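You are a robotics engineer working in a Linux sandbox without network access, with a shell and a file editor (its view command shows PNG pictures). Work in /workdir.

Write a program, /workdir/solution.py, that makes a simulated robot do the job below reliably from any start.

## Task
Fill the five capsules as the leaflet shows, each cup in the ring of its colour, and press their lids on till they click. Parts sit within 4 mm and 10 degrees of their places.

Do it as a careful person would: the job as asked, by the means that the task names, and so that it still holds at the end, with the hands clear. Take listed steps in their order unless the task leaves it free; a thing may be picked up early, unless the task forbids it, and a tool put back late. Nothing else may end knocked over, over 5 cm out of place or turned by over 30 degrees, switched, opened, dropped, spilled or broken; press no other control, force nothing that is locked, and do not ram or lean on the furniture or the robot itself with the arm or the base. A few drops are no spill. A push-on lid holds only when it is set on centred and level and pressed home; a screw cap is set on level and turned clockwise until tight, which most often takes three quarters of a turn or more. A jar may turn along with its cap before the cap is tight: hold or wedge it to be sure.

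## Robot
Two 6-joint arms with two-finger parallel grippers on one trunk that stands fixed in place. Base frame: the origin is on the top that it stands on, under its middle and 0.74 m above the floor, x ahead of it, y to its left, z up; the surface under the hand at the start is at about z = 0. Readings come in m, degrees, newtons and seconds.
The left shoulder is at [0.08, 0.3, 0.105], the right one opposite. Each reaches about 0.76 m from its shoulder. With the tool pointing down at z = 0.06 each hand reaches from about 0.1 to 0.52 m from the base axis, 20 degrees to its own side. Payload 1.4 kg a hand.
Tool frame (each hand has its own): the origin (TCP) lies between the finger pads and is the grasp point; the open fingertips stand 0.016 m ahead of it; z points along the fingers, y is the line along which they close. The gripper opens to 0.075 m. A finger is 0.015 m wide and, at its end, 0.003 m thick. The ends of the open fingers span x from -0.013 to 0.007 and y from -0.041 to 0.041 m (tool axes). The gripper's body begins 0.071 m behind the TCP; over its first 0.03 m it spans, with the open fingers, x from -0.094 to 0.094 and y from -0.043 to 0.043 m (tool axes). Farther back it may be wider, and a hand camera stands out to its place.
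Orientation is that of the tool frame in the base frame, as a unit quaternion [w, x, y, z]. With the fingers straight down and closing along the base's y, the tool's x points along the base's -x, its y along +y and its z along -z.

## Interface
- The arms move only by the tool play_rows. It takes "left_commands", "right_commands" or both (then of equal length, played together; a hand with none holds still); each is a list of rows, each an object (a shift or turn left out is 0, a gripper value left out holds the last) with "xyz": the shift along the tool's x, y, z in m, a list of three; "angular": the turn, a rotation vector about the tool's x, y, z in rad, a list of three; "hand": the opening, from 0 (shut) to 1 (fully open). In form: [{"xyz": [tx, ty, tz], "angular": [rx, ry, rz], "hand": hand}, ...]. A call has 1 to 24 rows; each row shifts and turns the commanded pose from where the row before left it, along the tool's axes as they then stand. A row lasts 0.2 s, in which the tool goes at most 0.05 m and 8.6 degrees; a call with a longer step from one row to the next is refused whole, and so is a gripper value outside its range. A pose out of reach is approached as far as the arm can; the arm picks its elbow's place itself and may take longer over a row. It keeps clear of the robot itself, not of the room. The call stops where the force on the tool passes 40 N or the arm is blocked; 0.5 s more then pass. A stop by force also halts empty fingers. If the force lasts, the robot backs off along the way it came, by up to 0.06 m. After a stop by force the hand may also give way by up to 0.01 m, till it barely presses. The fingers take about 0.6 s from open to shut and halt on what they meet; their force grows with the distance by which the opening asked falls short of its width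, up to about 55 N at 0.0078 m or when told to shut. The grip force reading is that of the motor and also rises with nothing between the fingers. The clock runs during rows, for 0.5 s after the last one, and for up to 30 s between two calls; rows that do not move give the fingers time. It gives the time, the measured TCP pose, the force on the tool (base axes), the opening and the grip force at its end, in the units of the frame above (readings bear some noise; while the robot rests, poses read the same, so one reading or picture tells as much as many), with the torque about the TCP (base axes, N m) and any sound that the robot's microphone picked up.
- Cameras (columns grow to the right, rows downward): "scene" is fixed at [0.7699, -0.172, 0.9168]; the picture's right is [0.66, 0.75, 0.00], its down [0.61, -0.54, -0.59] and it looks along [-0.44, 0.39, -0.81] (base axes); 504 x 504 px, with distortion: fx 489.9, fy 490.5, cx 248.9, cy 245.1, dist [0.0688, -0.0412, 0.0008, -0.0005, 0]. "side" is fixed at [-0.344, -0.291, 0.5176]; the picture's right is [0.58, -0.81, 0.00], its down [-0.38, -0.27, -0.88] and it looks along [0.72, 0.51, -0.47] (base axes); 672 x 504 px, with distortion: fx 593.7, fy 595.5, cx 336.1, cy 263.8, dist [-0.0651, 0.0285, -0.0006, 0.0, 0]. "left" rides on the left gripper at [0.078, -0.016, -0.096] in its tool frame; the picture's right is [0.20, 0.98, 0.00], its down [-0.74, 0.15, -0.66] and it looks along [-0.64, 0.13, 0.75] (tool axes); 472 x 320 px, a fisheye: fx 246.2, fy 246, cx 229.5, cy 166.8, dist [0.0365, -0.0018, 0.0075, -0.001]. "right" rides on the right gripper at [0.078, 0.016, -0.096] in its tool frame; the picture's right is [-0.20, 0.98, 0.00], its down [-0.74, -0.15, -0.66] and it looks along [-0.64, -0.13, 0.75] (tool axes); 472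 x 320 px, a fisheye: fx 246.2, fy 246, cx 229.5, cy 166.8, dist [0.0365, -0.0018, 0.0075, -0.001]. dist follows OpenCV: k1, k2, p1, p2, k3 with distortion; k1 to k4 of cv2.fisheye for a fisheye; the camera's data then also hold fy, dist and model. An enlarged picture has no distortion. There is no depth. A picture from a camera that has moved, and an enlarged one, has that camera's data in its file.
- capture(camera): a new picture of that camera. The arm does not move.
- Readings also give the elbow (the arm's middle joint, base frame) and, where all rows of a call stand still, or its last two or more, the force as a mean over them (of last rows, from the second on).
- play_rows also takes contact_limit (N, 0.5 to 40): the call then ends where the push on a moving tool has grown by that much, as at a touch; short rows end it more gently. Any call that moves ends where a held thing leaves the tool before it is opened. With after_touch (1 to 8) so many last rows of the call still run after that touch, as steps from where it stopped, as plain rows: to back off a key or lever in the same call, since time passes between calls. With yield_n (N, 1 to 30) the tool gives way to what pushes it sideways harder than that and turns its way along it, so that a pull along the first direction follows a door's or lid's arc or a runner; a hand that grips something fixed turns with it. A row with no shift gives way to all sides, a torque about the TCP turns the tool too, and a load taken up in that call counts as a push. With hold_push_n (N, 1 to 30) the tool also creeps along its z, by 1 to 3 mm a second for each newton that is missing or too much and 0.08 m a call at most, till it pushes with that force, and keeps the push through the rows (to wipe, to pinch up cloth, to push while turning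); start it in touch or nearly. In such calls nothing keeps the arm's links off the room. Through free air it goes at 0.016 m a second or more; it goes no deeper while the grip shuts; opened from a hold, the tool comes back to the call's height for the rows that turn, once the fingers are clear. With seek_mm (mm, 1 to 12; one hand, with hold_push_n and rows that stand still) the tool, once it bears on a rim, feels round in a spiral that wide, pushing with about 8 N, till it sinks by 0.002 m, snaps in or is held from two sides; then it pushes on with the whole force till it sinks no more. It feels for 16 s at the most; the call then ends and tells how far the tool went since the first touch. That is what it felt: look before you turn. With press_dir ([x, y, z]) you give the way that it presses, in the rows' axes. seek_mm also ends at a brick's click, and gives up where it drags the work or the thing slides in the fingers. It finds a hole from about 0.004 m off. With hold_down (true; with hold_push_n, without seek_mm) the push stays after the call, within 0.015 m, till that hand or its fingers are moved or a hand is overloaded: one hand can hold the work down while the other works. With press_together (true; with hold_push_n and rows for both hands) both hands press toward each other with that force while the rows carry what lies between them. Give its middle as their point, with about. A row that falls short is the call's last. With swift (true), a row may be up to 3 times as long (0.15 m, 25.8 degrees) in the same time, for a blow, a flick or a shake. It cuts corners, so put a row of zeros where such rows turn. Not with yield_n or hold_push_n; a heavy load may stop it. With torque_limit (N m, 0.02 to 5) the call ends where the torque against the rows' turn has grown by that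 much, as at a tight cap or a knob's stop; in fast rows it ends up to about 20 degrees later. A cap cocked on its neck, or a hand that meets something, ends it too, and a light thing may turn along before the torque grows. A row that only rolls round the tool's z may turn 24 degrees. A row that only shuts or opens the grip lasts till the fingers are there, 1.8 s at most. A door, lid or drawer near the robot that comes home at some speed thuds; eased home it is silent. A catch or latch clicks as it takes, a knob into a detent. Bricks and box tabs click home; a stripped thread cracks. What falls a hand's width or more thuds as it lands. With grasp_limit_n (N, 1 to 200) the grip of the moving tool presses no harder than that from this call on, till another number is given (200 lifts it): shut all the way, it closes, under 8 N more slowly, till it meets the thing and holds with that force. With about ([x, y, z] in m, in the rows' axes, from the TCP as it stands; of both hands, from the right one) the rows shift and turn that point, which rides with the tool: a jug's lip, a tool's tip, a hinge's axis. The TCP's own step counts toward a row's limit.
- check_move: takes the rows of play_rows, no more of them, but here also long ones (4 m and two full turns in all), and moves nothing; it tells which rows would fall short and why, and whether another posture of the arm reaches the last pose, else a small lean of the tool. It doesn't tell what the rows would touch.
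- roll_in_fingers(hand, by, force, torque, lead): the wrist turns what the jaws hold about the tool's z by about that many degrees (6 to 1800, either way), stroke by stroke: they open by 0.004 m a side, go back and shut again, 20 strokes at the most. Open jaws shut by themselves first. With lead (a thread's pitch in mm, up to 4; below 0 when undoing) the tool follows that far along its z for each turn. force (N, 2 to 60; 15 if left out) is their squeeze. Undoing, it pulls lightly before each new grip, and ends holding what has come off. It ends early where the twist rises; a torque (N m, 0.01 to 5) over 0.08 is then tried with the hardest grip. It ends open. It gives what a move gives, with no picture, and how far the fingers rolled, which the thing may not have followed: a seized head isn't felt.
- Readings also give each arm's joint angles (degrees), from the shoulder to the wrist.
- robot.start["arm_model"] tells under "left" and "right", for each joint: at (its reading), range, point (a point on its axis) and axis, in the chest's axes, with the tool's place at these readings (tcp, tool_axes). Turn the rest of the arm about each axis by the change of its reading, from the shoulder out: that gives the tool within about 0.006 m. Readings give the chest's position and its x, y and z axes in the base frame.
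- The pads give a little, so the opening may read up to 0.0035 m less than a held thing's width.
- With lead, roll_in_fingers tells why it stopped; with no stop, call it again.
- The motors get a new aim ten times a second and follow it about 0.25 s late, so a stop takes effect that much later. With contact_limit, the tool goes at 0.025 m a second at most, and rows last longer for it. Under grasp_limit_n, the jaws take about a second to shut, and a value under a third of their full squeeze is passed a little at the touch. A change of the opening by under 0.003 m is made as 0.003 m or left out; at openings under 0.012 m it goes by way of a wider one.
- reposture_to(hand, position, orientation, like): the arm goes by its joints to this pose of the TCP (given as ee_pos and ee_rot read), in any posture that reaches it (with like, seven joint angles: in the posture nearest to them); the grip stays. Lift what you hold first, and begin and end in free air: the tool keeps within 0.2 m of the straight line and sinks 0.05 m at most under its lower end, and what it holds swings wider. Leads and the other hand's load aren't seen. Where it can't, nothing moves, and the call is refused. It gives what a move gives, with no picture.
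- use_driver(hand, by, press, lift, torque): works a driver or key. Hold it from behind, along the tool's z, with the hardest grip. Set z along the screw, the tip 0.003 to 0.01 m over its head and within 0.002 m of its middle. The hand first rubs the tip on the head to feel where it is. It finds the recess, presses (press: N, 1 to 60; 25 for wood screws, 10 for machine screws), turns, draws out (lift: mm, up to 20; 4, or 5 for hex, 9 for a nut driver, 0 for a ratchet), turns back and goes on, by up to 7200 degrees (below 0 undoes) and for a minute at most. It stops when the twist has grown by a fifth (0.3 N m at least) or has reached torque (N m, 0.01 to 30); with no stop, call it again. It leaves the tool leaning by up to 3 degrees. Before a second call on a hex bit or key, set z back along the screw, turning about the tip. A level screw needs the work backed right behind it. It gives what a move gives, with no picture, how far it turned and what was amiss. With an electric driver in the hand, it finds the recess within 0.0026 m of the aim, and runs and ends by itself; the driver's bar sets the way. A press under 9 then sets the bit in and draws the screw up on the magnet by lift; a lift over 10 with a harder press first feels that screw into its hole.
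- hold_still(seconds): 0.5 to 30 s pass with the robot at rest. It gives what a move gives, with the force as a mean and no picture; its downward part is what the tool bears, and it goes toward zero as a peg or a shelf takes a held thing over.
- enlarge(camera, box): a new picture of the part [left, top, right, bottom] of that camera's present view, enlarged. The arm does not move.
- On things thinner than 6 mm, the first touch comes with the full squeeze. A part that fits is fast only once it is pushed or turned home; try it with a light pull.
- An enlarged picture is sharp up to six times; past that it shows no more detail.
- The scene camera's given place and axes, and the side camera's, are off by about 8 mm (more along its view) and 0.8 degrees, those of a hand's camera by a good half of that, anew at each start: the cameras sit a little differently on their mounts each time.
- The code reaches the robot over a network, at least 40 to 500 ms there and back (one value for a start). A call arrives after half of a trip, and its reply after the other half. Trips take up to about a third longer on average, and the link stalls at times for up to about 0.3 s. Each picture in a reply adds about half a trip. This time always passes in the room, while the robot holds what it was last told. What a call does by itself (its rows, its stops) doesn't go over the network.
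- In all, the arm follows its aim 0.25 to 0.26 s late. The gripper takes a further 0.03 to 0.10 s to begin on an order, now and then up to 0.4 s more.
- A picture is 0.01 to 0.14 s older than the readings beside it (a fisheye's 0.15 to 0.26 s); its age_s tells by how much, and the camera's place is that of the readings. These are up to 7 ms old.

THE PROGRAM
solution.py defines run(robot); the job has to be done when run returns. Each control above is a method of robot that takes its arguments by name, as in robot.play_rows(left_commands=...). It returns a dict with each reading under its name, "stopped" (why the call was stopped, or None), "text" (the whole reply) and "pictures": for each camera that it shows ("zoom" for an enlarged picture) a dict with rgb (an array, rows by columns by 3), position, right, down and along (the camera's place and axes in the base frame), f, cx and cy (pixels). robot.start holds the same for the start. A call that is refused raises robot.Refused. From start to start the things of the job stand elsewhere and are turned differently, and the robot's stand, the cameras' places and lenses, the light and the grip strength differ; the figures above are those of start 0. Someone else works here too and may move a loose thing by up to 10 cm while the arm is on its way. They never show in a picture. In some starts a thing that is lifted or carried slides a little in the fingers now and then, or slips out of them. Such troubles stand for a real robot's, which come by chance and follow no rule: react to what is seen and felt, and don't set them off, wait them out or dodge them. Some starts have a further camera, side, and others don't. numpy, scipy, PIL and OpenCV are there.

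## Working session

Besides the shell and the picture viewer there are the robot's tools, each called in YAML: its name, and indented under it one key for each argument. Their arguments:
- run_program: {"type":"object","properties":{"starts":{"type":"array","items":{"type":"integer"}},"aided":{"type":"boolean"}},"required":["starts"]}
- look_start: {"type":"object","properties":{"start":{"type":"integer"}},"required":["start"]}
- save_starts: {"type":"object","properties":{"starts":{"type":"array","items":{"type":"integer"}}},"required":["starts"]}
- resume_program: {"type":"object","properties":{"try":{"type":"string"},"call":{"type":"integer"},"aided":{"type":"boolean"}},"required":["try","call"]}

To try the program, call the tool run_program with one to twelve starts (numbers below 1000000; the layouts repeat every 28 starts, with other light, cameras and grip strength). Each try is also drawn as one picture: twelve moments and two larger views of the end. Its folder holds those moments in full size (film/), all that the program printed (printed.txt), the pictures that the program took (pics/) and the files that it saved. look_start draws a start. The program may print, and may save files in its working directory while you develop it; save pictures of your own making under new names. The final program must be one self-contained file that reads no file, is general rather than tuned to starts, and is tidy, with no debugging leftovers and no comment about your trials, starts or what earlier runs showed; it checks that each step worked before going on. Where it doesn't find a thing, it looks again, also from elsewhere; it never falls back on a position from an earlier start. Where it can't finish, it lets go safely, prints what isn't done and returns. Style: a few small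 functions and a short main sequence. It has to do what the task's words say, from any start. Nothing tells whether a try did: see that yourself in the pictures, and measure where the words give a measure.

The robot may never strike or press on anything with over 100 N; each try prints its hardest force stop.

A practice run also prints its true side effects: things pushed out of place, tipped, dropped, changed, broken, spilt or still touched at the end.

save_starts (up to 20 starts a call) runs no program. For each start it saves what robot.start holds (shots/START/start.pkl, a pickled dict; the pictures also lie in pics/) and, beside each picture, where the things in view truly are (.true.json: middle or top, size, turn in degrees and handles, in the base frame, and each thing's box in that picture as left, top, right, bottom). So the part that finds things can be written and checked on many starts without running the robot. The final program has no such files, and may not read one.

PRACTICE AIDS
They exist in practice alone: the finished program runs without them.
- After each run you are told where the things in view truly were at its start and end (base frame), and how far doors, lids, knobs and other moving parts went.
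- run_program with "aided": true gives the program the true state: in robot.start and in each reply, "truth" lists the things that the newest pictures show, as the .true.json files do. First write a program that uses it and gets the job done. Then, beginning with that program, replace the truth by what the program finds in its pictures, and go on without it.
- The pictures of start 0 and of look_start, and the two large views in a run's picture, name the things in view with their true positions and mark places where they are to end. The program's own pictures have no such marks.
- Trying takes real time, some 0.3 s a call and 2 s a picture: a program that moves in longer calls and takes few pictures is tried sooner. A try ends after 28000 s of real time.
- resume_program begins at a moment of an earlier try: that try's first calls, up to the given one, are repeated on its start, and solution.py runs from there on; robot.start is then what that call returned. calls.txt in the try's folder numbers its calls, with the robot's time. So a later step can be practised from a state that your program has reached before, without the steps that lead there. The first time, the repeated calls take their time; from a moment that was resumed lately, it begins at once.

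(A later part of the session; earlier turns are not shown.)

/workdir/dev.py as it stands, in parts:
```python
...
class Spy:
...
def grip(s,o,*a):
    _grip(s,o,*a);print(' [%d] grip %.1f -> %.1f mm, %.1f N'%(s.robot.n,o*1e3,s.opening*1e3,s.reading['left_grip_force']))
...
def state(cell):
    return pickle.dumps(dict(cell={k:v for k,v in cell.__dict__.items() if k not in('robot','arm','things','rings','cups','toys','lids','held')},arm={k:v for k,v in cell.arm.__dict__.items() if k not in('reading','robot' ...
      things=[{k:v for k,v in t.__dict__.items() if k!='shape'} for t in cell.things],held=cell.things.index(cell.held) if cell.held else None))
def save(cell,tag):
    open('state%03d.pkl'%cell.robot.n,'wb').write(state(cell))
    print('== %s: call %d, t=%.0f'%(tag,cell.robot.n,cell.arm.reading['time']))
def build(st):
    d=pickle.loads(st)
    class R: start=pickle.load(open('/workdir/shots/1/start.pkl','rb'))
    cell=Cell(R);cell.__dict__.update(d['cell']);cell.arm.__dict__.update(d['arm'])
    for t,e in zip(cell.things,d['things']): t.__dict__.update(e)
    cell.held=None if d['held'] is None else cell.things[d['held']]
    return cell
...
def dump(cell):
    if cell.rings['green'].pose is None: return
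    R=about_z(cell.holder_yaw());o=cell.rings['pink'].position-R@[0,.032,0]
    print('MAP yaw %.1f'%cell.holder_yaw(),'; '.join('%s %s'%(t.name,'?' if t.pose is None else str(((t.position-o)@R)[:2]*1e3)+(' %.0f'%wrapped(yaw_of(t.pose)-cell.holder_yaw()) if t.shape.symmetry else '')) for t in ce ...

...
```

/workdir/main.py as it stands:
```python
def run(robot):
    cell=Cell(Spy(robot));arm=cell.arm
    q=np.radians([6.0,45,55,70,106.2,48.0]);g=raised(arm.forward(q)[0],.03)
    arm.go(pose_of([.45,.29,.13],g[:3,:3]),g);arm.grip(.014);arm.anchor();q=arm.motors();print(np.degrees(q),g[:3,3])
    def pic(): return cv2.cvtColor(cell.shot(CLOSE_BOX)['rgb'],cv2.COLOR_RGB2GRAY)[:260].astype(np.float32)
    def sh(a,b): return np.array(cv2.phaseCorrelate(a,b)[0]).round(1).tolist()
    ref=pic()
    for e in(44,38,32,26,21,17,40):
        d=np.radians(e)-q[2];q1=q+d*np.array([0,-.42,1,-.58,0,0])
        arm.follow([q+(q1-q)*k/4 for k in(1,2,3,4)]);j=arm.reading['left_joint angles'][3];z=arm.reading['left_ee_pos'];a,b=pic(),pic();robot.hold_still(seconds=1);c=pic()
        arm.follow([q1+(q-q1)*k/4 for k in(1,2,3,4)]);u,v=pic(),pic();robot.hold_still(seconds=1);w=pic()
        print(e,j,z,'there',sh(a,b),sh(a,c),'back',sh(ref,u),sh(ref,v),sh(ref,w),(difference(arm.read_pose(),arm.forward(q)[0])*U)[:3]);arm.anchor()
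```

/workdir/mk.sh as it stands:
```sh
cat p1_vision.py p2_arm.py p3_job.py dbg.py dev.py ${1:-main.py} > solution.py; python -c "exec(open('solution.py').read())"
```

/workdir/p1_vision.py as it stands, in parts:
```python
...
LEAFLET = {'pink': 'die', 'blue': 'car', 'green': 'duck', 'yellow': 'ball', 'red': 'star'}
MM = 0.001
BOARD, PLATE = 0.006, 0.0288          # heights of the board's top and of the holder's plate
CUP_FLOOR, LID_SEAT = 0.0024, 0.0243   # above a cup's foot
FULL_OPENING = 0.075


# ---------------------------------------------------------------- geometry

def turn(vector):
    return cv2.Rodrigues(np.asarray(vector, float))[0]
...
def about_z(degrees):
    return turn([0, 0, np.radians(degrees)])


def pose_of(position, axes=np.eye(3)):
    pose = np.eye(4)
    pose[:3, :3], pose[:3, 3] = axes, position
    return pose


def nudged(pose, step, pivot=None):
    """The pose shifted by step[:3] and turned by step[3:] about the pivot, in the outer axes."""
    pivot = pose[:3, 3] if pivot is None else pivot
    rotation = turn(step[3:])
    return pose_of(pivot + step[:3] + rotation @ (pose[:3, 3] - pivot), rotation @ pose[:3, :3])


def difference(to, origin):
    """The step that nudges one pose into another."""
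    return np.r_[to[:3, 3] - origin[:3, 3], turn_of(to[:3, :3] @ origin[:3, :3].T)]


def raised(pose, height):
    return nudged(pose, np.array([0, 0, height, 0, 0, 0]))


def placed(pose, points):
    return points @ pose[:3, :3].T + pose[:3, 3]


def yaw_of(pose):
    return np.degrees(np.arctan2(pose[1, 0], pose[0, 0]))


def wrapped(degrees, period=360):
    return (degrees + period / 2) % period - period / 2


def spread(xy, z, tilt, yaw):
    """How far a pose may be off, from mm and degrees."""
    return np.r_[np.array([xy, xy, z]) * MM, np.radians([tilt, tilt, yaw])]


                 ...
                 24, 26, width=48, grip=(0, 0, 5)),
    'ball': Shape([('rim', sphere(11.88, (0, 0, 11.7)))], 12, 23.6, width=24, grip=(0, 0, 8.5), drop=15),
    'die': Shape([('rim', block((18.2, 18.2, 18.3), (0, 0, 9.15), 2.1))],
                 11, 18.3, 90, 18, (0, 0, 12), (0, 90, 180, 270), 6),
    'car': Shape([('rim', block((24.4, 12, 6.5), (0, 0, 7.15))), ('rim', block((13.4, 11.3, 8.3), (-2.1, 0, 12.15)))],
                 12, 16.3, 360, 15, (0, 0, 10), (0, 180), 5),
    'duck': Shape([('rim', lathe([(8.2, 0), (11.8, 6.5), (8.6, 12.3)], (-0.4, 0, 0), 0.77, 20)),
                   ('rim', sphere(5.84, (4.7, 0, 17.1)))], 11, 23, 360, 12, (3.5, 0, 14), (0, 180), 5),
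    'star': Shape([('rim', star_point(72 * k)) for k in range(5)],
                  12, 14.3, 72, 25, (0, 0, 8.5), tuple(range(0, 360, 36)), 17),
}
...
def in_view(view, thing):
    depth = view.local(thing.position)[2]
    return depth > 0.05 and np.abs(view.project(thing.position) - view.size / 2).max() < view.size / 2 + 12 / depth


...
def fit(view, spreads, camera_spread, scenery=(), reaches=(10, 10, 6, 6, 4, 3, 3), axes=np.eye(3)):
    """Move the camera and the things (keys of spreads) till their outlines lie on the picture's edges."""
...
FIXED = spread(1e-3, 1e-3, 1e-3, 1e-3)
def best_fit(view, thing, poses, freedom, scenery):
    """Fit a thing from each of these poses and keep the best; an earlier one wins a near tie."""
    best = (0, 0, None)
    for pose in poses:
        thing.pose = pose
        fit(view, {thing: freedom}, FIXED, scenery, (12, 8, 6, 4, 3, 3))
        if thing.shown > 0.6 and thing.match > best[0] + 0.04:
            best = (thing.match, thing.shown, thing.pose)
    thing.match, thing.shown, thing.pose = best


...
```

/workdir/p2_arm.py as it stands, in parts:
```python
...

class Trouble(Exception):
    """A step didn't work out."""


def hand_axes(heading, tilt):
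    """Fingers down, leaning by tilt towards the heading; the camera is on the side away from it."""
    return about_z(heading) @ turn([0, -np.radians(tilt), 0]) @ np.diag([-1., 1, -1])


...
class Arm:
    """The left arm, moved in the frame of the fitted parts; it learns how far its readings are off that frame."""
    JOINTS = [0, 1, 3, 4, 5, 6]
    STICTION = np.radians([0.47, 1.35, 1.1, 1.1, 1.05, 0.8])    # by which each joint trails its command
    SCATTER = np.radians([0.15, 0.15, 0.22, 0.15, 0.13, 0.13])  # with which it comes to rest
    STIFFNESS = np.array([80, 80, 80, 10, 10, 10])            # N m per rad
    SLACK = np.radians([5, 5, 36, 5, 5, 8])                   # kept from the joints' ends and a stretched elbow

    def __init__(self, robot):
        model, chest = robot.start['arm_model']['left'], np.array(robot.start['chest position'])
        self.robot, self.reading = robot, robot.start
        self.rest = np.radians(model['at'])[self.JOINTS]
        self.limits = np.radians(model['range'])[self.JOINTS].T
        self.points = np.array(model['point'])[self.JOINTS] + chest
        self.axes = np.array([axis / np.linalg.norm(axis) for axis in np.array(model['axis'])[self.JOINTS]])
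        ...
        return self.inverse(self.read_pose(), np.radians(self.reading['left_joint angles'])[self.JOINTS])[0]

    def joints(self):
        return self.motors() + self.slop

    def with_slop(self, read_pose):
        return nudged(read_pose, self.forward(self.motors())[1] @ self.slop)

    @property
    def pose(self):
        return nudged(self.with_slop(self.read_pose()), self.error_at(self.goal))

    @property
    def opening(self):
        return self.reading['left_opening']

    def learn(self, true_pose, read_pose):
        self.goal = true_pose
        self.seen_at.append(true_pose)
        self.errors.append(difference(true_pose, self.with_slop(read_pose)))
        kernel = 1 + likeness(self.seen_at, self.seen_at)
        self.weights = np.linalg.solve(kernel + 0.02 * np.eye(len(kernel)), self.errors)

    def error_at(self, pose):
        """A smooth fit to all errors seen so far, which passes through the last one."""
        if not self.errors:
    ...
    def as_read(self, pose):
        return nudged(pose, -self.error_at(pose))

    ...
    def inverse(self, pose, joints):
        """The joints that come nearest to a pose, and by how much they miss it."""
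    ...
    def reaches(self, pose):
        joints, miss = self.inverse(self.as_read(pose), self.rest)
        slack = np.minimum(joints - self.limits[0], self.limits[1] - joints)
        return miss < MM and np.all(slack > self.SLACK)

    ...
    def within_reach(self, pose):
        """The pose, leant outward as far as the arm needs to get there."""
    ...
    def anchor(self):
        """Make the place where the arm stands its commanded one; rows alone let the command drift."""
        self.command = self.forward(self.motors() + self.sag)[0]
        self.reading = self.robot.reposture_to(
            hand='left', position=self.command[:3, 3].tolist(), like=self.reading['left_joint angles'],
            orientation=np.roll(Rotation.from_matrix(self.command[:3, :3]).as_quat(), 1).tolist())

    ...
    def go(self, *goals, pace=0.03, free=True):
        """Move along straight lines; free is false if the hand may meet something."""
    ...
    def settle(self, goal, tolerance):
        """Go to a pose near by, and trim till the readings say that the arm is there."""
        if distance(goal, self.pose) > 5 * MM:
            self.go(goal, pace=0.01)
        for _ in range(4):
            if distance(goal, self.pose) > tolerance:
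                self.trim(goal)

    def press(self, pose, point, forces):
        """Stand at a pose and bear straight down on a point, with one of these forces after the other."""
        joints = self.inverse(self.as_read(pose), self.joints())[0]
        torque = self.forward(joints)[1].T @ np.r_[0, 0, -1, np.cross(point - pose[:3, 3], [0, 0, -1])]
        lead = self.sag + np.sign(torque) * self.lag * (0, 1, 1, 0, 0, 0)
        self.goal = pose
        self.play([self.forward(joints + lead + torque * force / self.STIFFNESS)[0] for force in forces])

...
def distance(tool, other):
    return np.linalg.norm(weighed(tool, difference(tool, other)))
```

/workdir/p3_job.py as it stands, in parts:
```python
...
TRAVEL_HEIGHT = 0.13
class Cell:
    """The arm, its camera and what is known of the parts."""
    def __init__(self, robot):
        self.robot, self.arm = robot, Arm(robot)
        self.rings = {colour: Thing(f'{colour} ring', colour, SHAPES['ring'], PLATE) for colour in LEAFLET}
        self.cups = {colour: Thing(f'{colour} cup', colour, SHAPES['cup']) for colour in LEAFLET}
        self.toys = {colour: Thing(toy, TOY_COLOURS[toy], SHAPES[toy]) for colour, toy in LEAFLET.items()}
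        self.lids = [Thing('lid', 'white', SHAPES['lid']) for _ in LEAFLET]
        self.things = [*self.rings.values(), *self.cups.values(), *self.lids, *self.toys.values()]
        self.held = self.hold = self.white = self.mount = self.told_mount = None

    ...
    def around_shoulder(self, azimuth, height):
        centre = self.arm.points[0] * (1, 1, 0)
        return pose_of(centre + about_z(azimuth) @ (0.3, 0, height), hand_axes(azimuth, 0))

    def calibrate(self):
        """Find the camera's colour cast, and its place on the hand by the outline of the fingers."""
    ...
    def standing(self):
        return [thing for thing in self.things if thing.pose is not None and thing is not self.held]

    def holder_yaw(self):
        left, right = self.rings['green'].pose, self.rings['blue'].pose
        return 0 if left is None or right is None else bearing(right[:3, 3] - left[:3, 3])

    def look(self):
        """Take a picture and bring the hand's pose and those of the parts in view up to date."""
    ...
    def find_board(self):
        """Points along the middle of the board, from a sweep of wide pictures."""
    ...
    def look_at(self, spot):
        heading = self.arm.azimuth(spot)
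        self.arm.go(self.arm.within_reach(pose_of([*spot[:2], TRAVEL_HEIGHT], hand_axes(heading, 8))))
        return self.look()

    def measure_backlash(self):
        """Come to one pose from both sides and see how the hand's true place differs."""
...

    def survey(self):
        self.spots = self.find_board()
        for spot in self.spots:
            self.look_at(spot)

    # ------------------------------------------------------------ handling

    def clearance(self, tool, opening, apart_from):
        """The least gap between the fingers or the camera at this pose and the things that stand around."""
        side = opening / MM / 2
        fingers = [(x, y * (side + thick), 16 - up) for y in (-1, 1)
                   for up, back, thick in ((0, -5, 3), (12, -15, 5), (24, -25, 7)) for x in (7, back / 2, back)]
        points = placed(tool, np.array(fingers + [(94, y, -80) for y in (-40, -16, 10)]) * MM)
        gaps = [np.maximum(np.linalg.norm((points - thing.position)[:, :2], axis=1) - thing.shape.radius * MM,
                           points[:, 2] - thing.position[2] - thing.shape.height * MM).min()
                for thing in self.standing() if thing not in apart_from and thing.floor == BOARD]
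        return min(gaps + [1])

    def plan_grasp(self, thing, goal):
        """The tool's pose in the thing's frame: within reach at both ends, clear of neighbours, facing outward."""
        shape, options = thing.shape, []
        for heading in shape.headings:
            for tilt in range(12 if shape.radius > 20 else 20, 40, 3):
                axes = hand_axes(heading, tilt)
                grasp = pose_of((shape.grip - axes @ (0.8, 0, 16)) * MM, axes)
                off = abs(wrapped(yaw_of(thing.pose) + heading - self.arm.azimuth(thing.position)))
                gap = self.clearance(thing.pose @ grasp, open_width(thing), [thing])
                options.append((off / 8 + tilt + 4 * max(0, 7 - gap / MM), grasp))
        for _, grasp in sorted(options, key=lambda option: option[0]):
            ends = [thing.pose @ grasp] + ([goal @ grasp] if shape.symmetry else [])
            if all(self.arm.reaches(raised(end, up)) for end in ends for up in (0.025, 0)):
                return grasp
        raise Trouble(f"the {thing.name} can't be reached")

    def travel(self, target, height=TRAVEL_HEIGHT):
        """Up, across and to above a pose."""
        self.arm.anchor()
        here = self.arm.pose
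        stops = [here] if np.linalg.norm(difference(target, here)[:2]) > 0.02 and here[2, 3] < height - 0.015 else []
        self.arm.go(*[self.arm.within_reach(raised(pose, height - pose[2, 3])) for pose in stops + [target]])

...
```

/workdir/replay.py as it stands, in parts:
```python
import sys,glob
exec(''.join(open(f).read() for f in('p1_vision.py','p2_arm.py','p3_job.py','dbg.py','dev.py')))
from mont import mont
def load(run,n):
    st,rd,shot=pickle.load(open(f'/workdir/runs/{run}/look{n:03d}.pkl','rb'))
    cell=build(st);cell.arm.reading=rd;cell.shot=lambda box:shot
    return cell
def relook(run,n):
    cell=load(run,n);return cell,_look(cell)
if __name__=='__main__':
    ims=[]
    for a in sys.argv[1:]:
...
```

View /workdir/v/a.png

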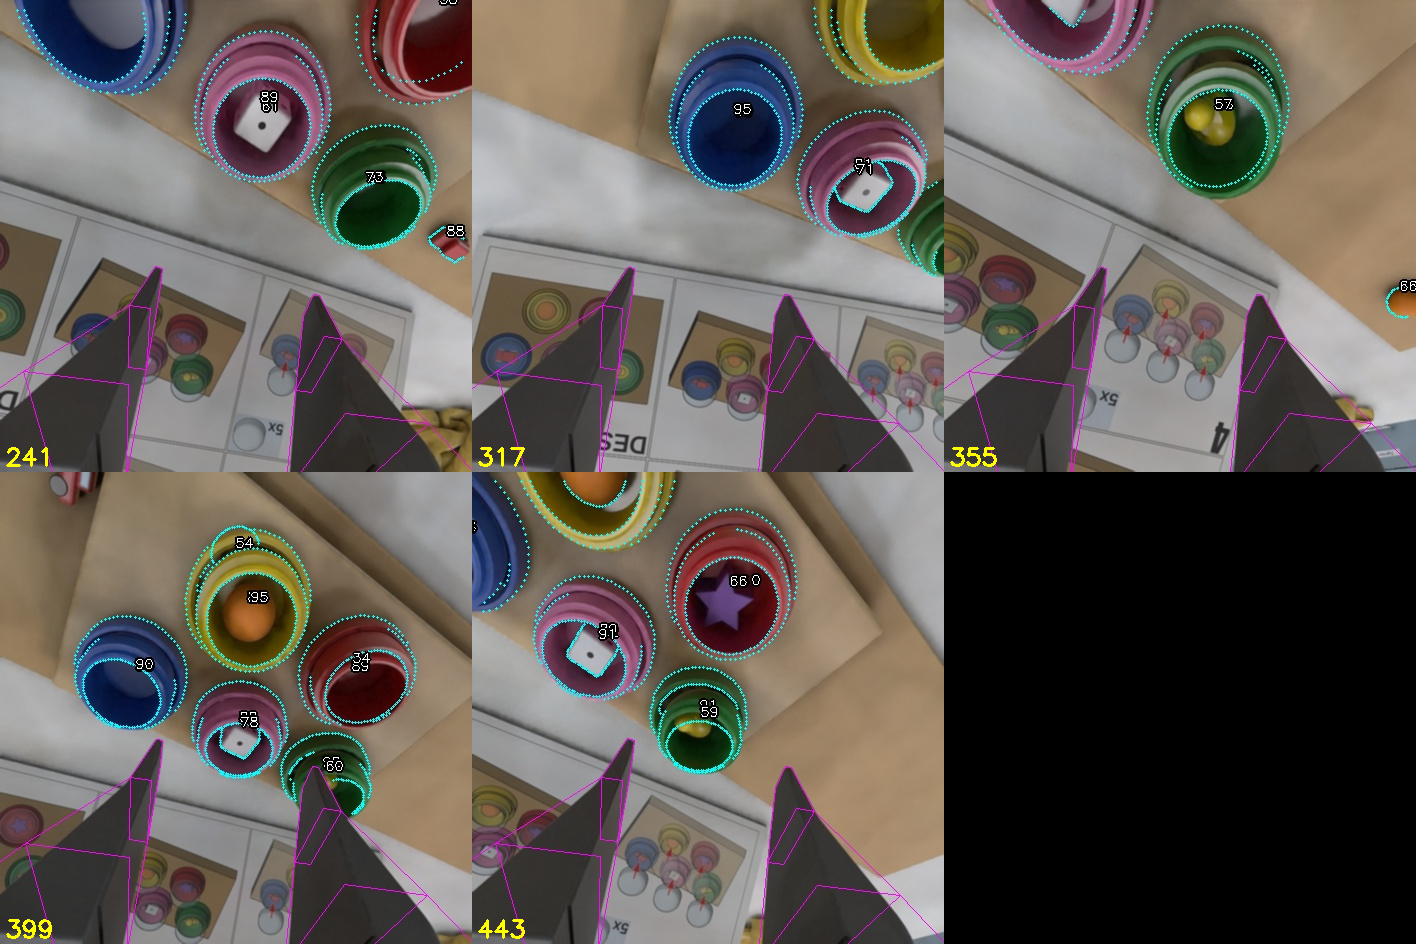

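```bash
cd /workdir && cp p1_vision.py old/p1_a.py && cp p2_arm.py old/p2_a.py && cp p3_job.py old/p3_a.py && python - <<'E'
import re
s=open('p1_vision.py').read()
s=s.replace("width=24, grip=(0, 0, 8.5), drop=15)","width=24, grip=(0, 0, 8.5), drop=17.5)")
s=s.replace("(0, 90, 180, 270), 6),","(0, 90, 180, 270), 9),")
s=s.replace("(0, 0, 10), (0, 180), 5),","(0, 0, 10), (0, 180), 10),")
s=s.replace("(3.5, 0, 14), (0, 180), 5),","(3.5, 0, 14), (0, 180), 8),")
s=s.replace("tuple(range(0, 360, 36)), 17),","tuple(range(0, 360, 36)), 17.5),")
s=s.replace('''def wrapped(degrees''','''def tilt_of(pose):
    return np.degrees(np.arccos(np.clip(pose[2, 2], -1, 1)))


def bearing(vector):
    return np.degrees(np.arctan2(vector[1], vector[0]))


def wrapped(degrees''')
s=s.replace('''    @property
    def position(self):
        return self.pose[:3, 3]
''','''    @property
    def place(self):
        if self.pose is None:
            raise Trouble(f"the {self.name} isn't where it was")
        return self.pose

    @property
    def position(self):
        return self.place[:3, 3]
''')
s=s.replace('''FULL_OPENING = 0.075
''','''FULL_OPENING = 0.075


class Trouble(Exception):
    """A step didn't work out."""
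''')
s=s.replace('''    """Fit a thing from each of these poses and keep the best; an earlier one wins a near tie."""
    best = (0, 0, None)
    for pose in poses:
        thing.pose = pose
        fit(view, {thing: freedom}, FIXED, scenery, (12, 8, 6, 4, 3, 3))
        if thing.shown > 0.6 and thing.match > best[0] + 0.04:
            best = (thing.match, thing.shown, thing.pose)
    thing.match, thing.shown, thing.pose = best
''','''    """Fit a thing from each of these poses and keep the best; one turned like the first wins a near tie."""
    best = (0, 0, 0, None)
    for pose in poses:
        thing.pose = pose
        fit(view, {thing: freedom}, FIXED, scenery, (12, 8, 6, 4, 3, 3))
        score = thing.match - 0.04 * np.linalg.norm(difference(pose, poses[0])[3:])
        if thing.shown > 0.6 and score > best[0]:
            best = (score, thing.match, thing.shown, thing.pose)
    _, thing.match, thing.shown, thing.pose = best
''')
open('p1_vision.py','w').write(s)
s=open('p2_arm.py').read()
s=s.replace('''class Trouble(Exception):
    """A step didn't work out."""


''','')
s=s.replace("np.radians([5, 5, 36, 5, 5, 8]) ","np.radians([5, 5, 42, 5, 5, 8]) ")
open('p2_arm.py','w').write(s)
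s=open('p3_job.py').read()
i=s.index("    def survey(self):")
s=s[:i]+'''    def survey(self):
        self.spots = self.find_board()
        for k, spot in enumerate(self.spots):
            self.look_at(spot)
            if k == len(self.spots) // 2:
                self.measure_backlash()

    def locate(self, thing):
        """Look along the board, beginning near by, till the thing's place is known."""
        here = self.arm.pose[:3, 3]
        for spot in sorted(self.spots, key=lambda spot: np.linalg.norm(spot - here)):
            if thing.pose is None:
                self.look_at(spot)
        if thing.pose is None:
            raise Trouble(f"the {thing.name} can't be found")

    def inspect(self, thing, goal):
        """Look at a thing that was just let go; returns how far it is off its goal, in mm and degrees."""
        view = self.look()
        thing.pose = goal()
        known = [other for other in self.standing() if in_view(view, other)]
        if thing.shape.drop:
            poses = [nudged(goal(), np.array([x, y, 0, 0, 0, 0]) * MM) for x, y in ((0, 0), (4, 0), (-4, 0), (0, 4), (0, -4))]
            best_fit(view, thing, poses, spread(4, 0.3, 0.3, 15), known)
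        else:
            best_fit(view, thing, [goal()], spread(2, 1, 6, 1), known)
        if thing.match < 0.4:
            thing.pose = None
        step = difference(thing.place, goal())
        return np.linalg.norm(step[:2]) / MM, np.degrees(np.linalg.norm(step[3:]))

    # ------------------------------------------------------------ handling

    def clearance(self, tool, opening, apart_from):
        """The least gap between the fingers or the camera at this pose and the things that stand around."""
        side = opening / MM / 2
        fingers = [(x, y * (side + thick), 16 - up) for y in (-1, 1)
                   for up, back, thick in ((0, -5, 3), (12, -15, 5), (24, -25, 7)) for x in (7, back / 2, back)]
        points = placed(tool, np.array(fingers + [(94, y, -80) for y in (-40, -16, 10)]) * MM)
        gaps = [np.maximum(np.linalg.norm((points - thing.position)[:, :2], axis=1) - thing.shape.radius * MM,
                           points[:, 2] - thing.position[2] - thing.shape.height * MM).min()
                for thing in self.standing() if thing not in apart_from and thing.floor == BOARD]
        return min(gaps + [1])

    def plan_grasp(self, thing, goal):
        """The tool's pose in the thing's frame: within reach at both ends, clear of neighbours, facing outward."""
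        shape, options = thing.shape, []
        for heading in shape.headings:
            for tilt in range(12 if shape.radius > 20 else 20, 40, 3):
                axes = hand_axes(heading, tilt)
                grasp = pose_of((shape.grip - axes @ (0.8, 0, 16)) * MM, axes)
                off = abs(wrapped(yaw_of(thing.place) + heading - self.arm.azimuth(thing.position)))
                gap = self.clearance(thing.place @ grasp, open_width(thing), [thing])
                options.append((off / 8 + tilt + 4 * max(0, 7 - gap / MM), grasp))
        for _, grasp in sorted(options, key=lambda option: option[0]):
            ends = [thing.place @ grasp] + ([goal @ grasp] if shape.symmetry else [])
            if all(self.arm.reaches(raised(end, up)) for end in ends for up in (0.025, 0)):
                return grasp
        raise Trouble(f"the {thing.name} can't be reached")

    def travel(self, target, height=TRAVEL_HEIGHT):
        """Up, across and to above a pose."""
        self.arm.anchor()
        here = self.arm.pose
        stops = [here] if np.linalg.norm(difference(target, here)[:2]) > 0.02 and here[2, 3] < height - 0.015 else []
        self.arm.go(*[self.arm.within_reach(raised(pose, height - pose[2, 3])) for pose in stops + [target]])

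    def steer(self, target, tolerance, looks=3):
        """Go to a pose given as a function of what is seen, looking and correcting till the hand is there."""
        for _ in range(looks):
            self.arm.settle(target(), tolerance)
            self.look()
            if distance(target(), self.arm.pose) < 1.3 * tolerance:
                return True
        return False

    def pick(self, thing, goal):
        if self.held is thing:
            return
        self.locate(thing)
        self.arm.grip(open_width(thing))
        self.travel(thing.place @ self.plan_grasp(thing, goal()))
        self.look()
        grasp = self.plan_grasp(thing, goal())
        above = (thing.shape.height - thing.shape.grip[2] + 8) * MM
        self.steer(lambda: raised(thing.place @ grasp, above), 2 * MM)
        self.steer(lambda: thing.place @ grasp, 1.2 * MM)
        self.arm.grip(0, GRIP_FORCE)
        if not self.grips(thing):
            raise Trouble(f"the fingers didn't get hold of the {thing.name}")
        expected = thing.place
        self.look()
        self.held, self.hold = thing, np.linalg.inv(self.arm.pose) @ (expected if thing.pose is None else thing.pose)

    def grips(self, thing):
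        return -8 < self.arm.opening / MM - thing.shape.width < 3

    def carry(self, goal, above):
        """Bring the held thing to stand over its goal; returns the function that gives the tool's pose there."""
        def tool(height):
            pose = goal()
            if not self.held.shape.symmetry:
                pose = pose_of(pose[:3, 3], about_z(self.arm.azimuth(pose[:3, 3]) + 180 - yaw_of(np.linalg.inv(self.hold))))
            return raised(pose, height) @ np.linalg.inv(self.hold)
        self.travel(tool(0))
        self.look()
        self.steer(lambda: tool(above), 1 * MM, 4)
        return tool

    def release(self, opening, pose):
        thing = self.held
        self.arm.grip(opening)
        self.held, thing.floor, thing.pose = None, pose[2, 3], pose
        self.arm.go(self.arm.within_reach(raised(self.arm.pose, 0.035)), pace=0.012)

    def recover(self):
        """After a trouble: see whether the fingers still hold something, and get clear of the parts."""
        if self.held and not self.grips(self.held):
            self.held.pose, self.held.floor, self.held = None, BOARD, None
        if not self.held:
            self.arm.grip(min(self.arm.opening + 0.008, FULL_OPENING))
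        self.travel(self.arm.pose)
        self.look()


GRIP_FORCE = 15


def open_width(thing):
    return (thing.shape.width + 11) * MM


def set_cup(cell, colour):
    cup, ring = cell.cups[colour], cell.rings[colour]

    def goal():
        return pose_of(ring.position)
    cell.locate(ring)
    cell.pick(cup, goal)
    tool = cell.carry(goal, 0.012)
    cell.arm.go(tool(0.003), pace=0.004, free=False)
    cell.arm.press(tool(0), ring.position, [0, 1, 1, 1])
    cell.arm.anchor()
    cell.release(0.056, goal())
    off, tilt = cell.inspect(cup, goal)
    if off > 2.5 or tilt > 4:
        raise Trouble(f'the {cup.name} is {off:.1f} mm and {tilt:.0f} degrees off')


def put_toy(cell, colour):
    toy, cup = cell.toys[colour], cell.cups[colour]
    cell.locate(cup)
    cell.locate(toy)
    yaw = yaw_of(toy.place)
    yaw += wrapped(cell.holder_yaw() - yaw, toy.shape.symmetry) if toy.shape.symmetry else 0

    def goal():
        return pose_of(cup.position + (0, 0, CUP_FLOOR), about_z(yaw))
    cell.pick(toy, goal)
    tool = cell.carry(goal, 0.03)
    cell.arm.go(tool(toy.shape.drop * MM), pace=0.004, free=False)
    cell.look()
    if np.linalg.norm((toy.position - cup.position)[:2]) > 1.3 * MM:
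        level = cell.arm.pose[2, 3]
        cell.steer(lambda: raised(tool(0), level - tool(0)[2, 3]), 1 * MM, 2)
    cell.release(cell.arm.opening + 0.004, goal())
    azimuth = cell.arm.azimuth(cup.position)
    cell.arm.go(cell.arm.within_reach(pose_of(cup.position + about_z(azimuth) @ [0.035, 0, 0.09], hand_axes(azimuth, 0))))
    off, turned = cell.inspect(toy, goal)
    if off > 3.5 or turned > 8:
        print(f'the {toy.name} is {off:.1f} mm and {turned:.0f} degrees off')


def close_capsule(cell, colour):
    cup, arm = cell.cups[colour], cell.arm
    cell.locate(cup)

    def goal():
        return pose_of(cup.position + (0, 0, LID_SEAT))
    if colour not in cell.lid_of:
        spare = [lid for lid in cell.lids if lid not in cell.lid_of.values()]
        cell.lid_of[colour] = max(spare, key=lambda lid: 0 if lid.pose is None else np.linalg.norm(lid.position - cup.position))
    lid = cell.lid_of[colour]
    cell.pick(lid, goal)
    tool = cell.carry(goal, 0.010)
    arm.go(tool(0.002), pace=0.004, free=False)
    cell.release(0.056, goal())
    off, tilt = cell.inspect(lid, goal)
    if off > 2.5 or tilt > 5:
        raise Trouble(f'the lid is {off:.1f} mm and {tilt:.0f} degrees off the {cup.name}')
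    arm.grip(0)

    def on_top(height):
        axes = hand_axes(arm.azimuth(cup.position), 12)
        return pose_of(placed(lid.place, np.array([0, 0, 0.026])) + (0, 0, height) - axes @ (0.0008, 0, 0.016), axes)
    cell.steer(lambda: on_top(0.008), 1.2 * MM)
    arm.go(on_top(0.002), pace=0.004, free=False)
    point = placed(lid.place, np.array([0, 0, 0.026]))
    for force in (8, 14, 18, 21, 25, 29, 34):
        arm.press(on_top(0), point, np.linspace(0 if force == 8 else force - 3, force, 3).tolist() + [force] * 2)
        snapped = 'heard' in arm.reading['text']
        if snapped:
            break
    arm.press(on_top(0), point, np.linspace(force, 0, 6))
    arm.anchor()
    arm.go(raised(arm.pose, 0.03), pace=0.012)
    arm.grip(0.056)
    off, tilt = cell.inspect(lid, goal)
    if not snapped:
        raise Trouble(f"the lid didn't click on the {cup.name}")


def attempt(cell, step, colour):
    for _ in range(3):
        try:
            step(cell, colour)
            return True
        except Trouble as trouble:
            print(f'{step.__name__} {colour}: {trouble}')
            cell.recover()
    return False
'''
s=s.replace("        self.held = self.hold = self.white","        self.lid_of = {}\n        self.held = self.hold = self.white")
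open('p3_job.py','w').write(s)

s=open('dev.py').read()
s=s.replace("'lids','held')}","'lids','held','lid_of')},lid_of={c:cell.things.index(l) for c,l in cell.lid_of.items()}")
s=s.replace("    cell.held=None if d['held']","    cell.lid_of={c:cell.things[i] for c,i in d.get('lid_of',{}).items()}\n    cell.held=None if d['held']")
s+='''
def truth(cell,names=None,tag=''):
    r=cell.robot.capture(camera='scene');t=r.get('truth')
    if not t: return
    t=t['things'] if isinstance(t,dict) else t
    old=getattr(cell.robot,'_t',None) if False else TRUE.get('t')
    key=lambda x:(x['name'],tuple(x['centre']),round(x['yaw']),x['tilt'])
    seen=TRUE.setdefault('seen',set());new=[x for x in t if key(x) not in seen];first=not seen;seen.update(map(key,t))
    if not first: print('   TRUE',tag,'; '.join('%s %s y%.0f t%s'%(x['name'].replace(' capsule',''),np.array(x['centre'])*1e3,x['yaw'],x['tilt']) for x in new))
TRUE={}
_inspect=Cell.inspect
def inspect(s,t,goal):
    r=_inspect(s,t,goal);print('   inspect',t.name,difference(t.pose,goal())*U,'m%.2f s%.2f'%(t.match,t.shown));return r
Cell.inspect=inspect
_recover=Cell.recover
def recover(s):
    print('TROUBLE call',s.robot.n,'held',s.held and s.held.name,'tool',s.arm.pose[:3,3]*1e3,'opening',s.arm.opening)
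    save(s,'trouble');_recover(s);truth(s,tag='after trouble')
Cell.recover=recover
'''
open('dev.py','w').write(s)
open('main.py','w').write('''
def run(robot):
    cell=Cell(Spy(robot));truth(cell)
    cell.calibrate();cell.survey();dump(cell);save(cell,'survey');print(np.degrees(cell.arm.backlash).round(2).tolist())
    for step,order in((set_cup,LEAFLET),(put_toy,['yellow','green','blue','red','pink']),(close_capsule,['pink','green','blue','red','yellow'])):
        for c in order:
            ok=attempt(cell,step,c);truth(cell);save(cell,'%s %s %s'%(step.__name__,c,ok))
            if not ok and cell.held: cell.arm.grip(.07);cell.held=None
    cell.travel(cell.around_shoulder(30,.13));truth(cell)
    print(' \\n'*700)
''')
E
sh mk.sh && python - <<'E'
from replay import *
c=build(open('runs/009_start1/state020.pkl','rb').read())
for t in c.things[5:]:
    goal=pose_of(c.rings['pink'].position,about_z(c.holder_yaw()))
    if t.shape.symmetry: goal=pose_of(goal[:3,3],t.pose[:3,:3])
    g=c.plan_grasp(t,goal);T=t.pose@g
    print(t.name,'tilt %.0f head %.0f az %.0f'%(180-tilt_of(T),bearing(T[:3,2]),c.arm.azimuth(t.position)),np.degrees(c.arm.inverse(c.arm.as_read(T),c.arm.rest)[0]),'gap %.1f'%(1e3*c.clearance(T,open_width(t),[t])), 'top tilt %.0f'%(180-tilt_of(c.arm.within_reach(raised(T,.13-T[2,3])))))
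E
```

```text
pink cup tilt 39 head -1 az 6 [-6.3 53.  52.9 39.8 86.6 -5.6] gap 4.0 top tilt 45
blue cup tilt 30 head 16 az 12 [-11.   50.7  54.   49.9  94.    4.6] gap 15.6 top tilt 39
green cup tilt 18 head 12 az 8 [-7.5 50.5 52.1 64.  92.6  4.1] gap 16.0 top tilt 27
yellow cup tilt 12 head 4 az 4 [-2.9 43.3 64.3 64.9 91.6  1.4] gap 11.9 top tilt 15
red cup tilt 12 head -2 az -1 [ 3.  32.  82.8 57.8 91.6  1.4] gap 8.8 top tilt 12
lid tilt 12 head -74 az -75 [75.7 37.1 76.5 56.9 90.6  1.4] gap 32.2 top tilt 12
lid tilt 12 head -91 az -81 [81.6 22.9 98.2 49.4 88.2 -9. ] gap 9.2 top tilt 12
lid tilt 12 head -90 az -72 [ 73.1  16.5 107.1  47.6  86.8 -16.9] gap 7.7 top tilt 12
lid tilt 12 head -91 az -62 [ 63.2  12.  112.9  47.3  85.  -27.4] gap 7.8 top tilt 12
lid tilt 12 head -91 az -50 [ 52.1   9.9 115.5  48.3  83.2 -38.7] gap 7.8 top tilt 12
die tilt 20 head -48 az -49 [ 50.6  17.5 104.9  41.3  91.7   2.8] gap 28.7 top tilt 20
car tilt 20 head 44 az -8 [ 11.2  42.4  67.3  62.8 106.7  53.8] gap 32.5 top tilt 22
duck tilt 23 head 39 az -2 [  6.2  48.6  56.1  63.1 106.7  43.4] gap 33.2 top tilt 30
ball tilt 29 head -2 az 2 [-1.5 50.2 56.3 49.2 89.2 -3. ] gap 15.8 top tilt 35
star tilt 20 head -64 az -59 [ 59.3  19.5 102.8  40.8  89.   -4.7] gap 23.5 top tilt 20
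```

```bash
cd /workdir && sed -i 's/np.radians(\[5, 5, 42, 5, 5, 8\])/np.radians([5, 5, 39, 5, 5, 8])/' p2_arm.py && sed -i 's/else 20, 40, 3)/else 20, 44, 3)/' p3_job.py && sh mk.sh && python -c "
import ast;ast.parse(open('solution.py').read())" && python -m pyflakes solution.py 2>&1 | head
```

```text
python3.13: No module named pyflakes
```

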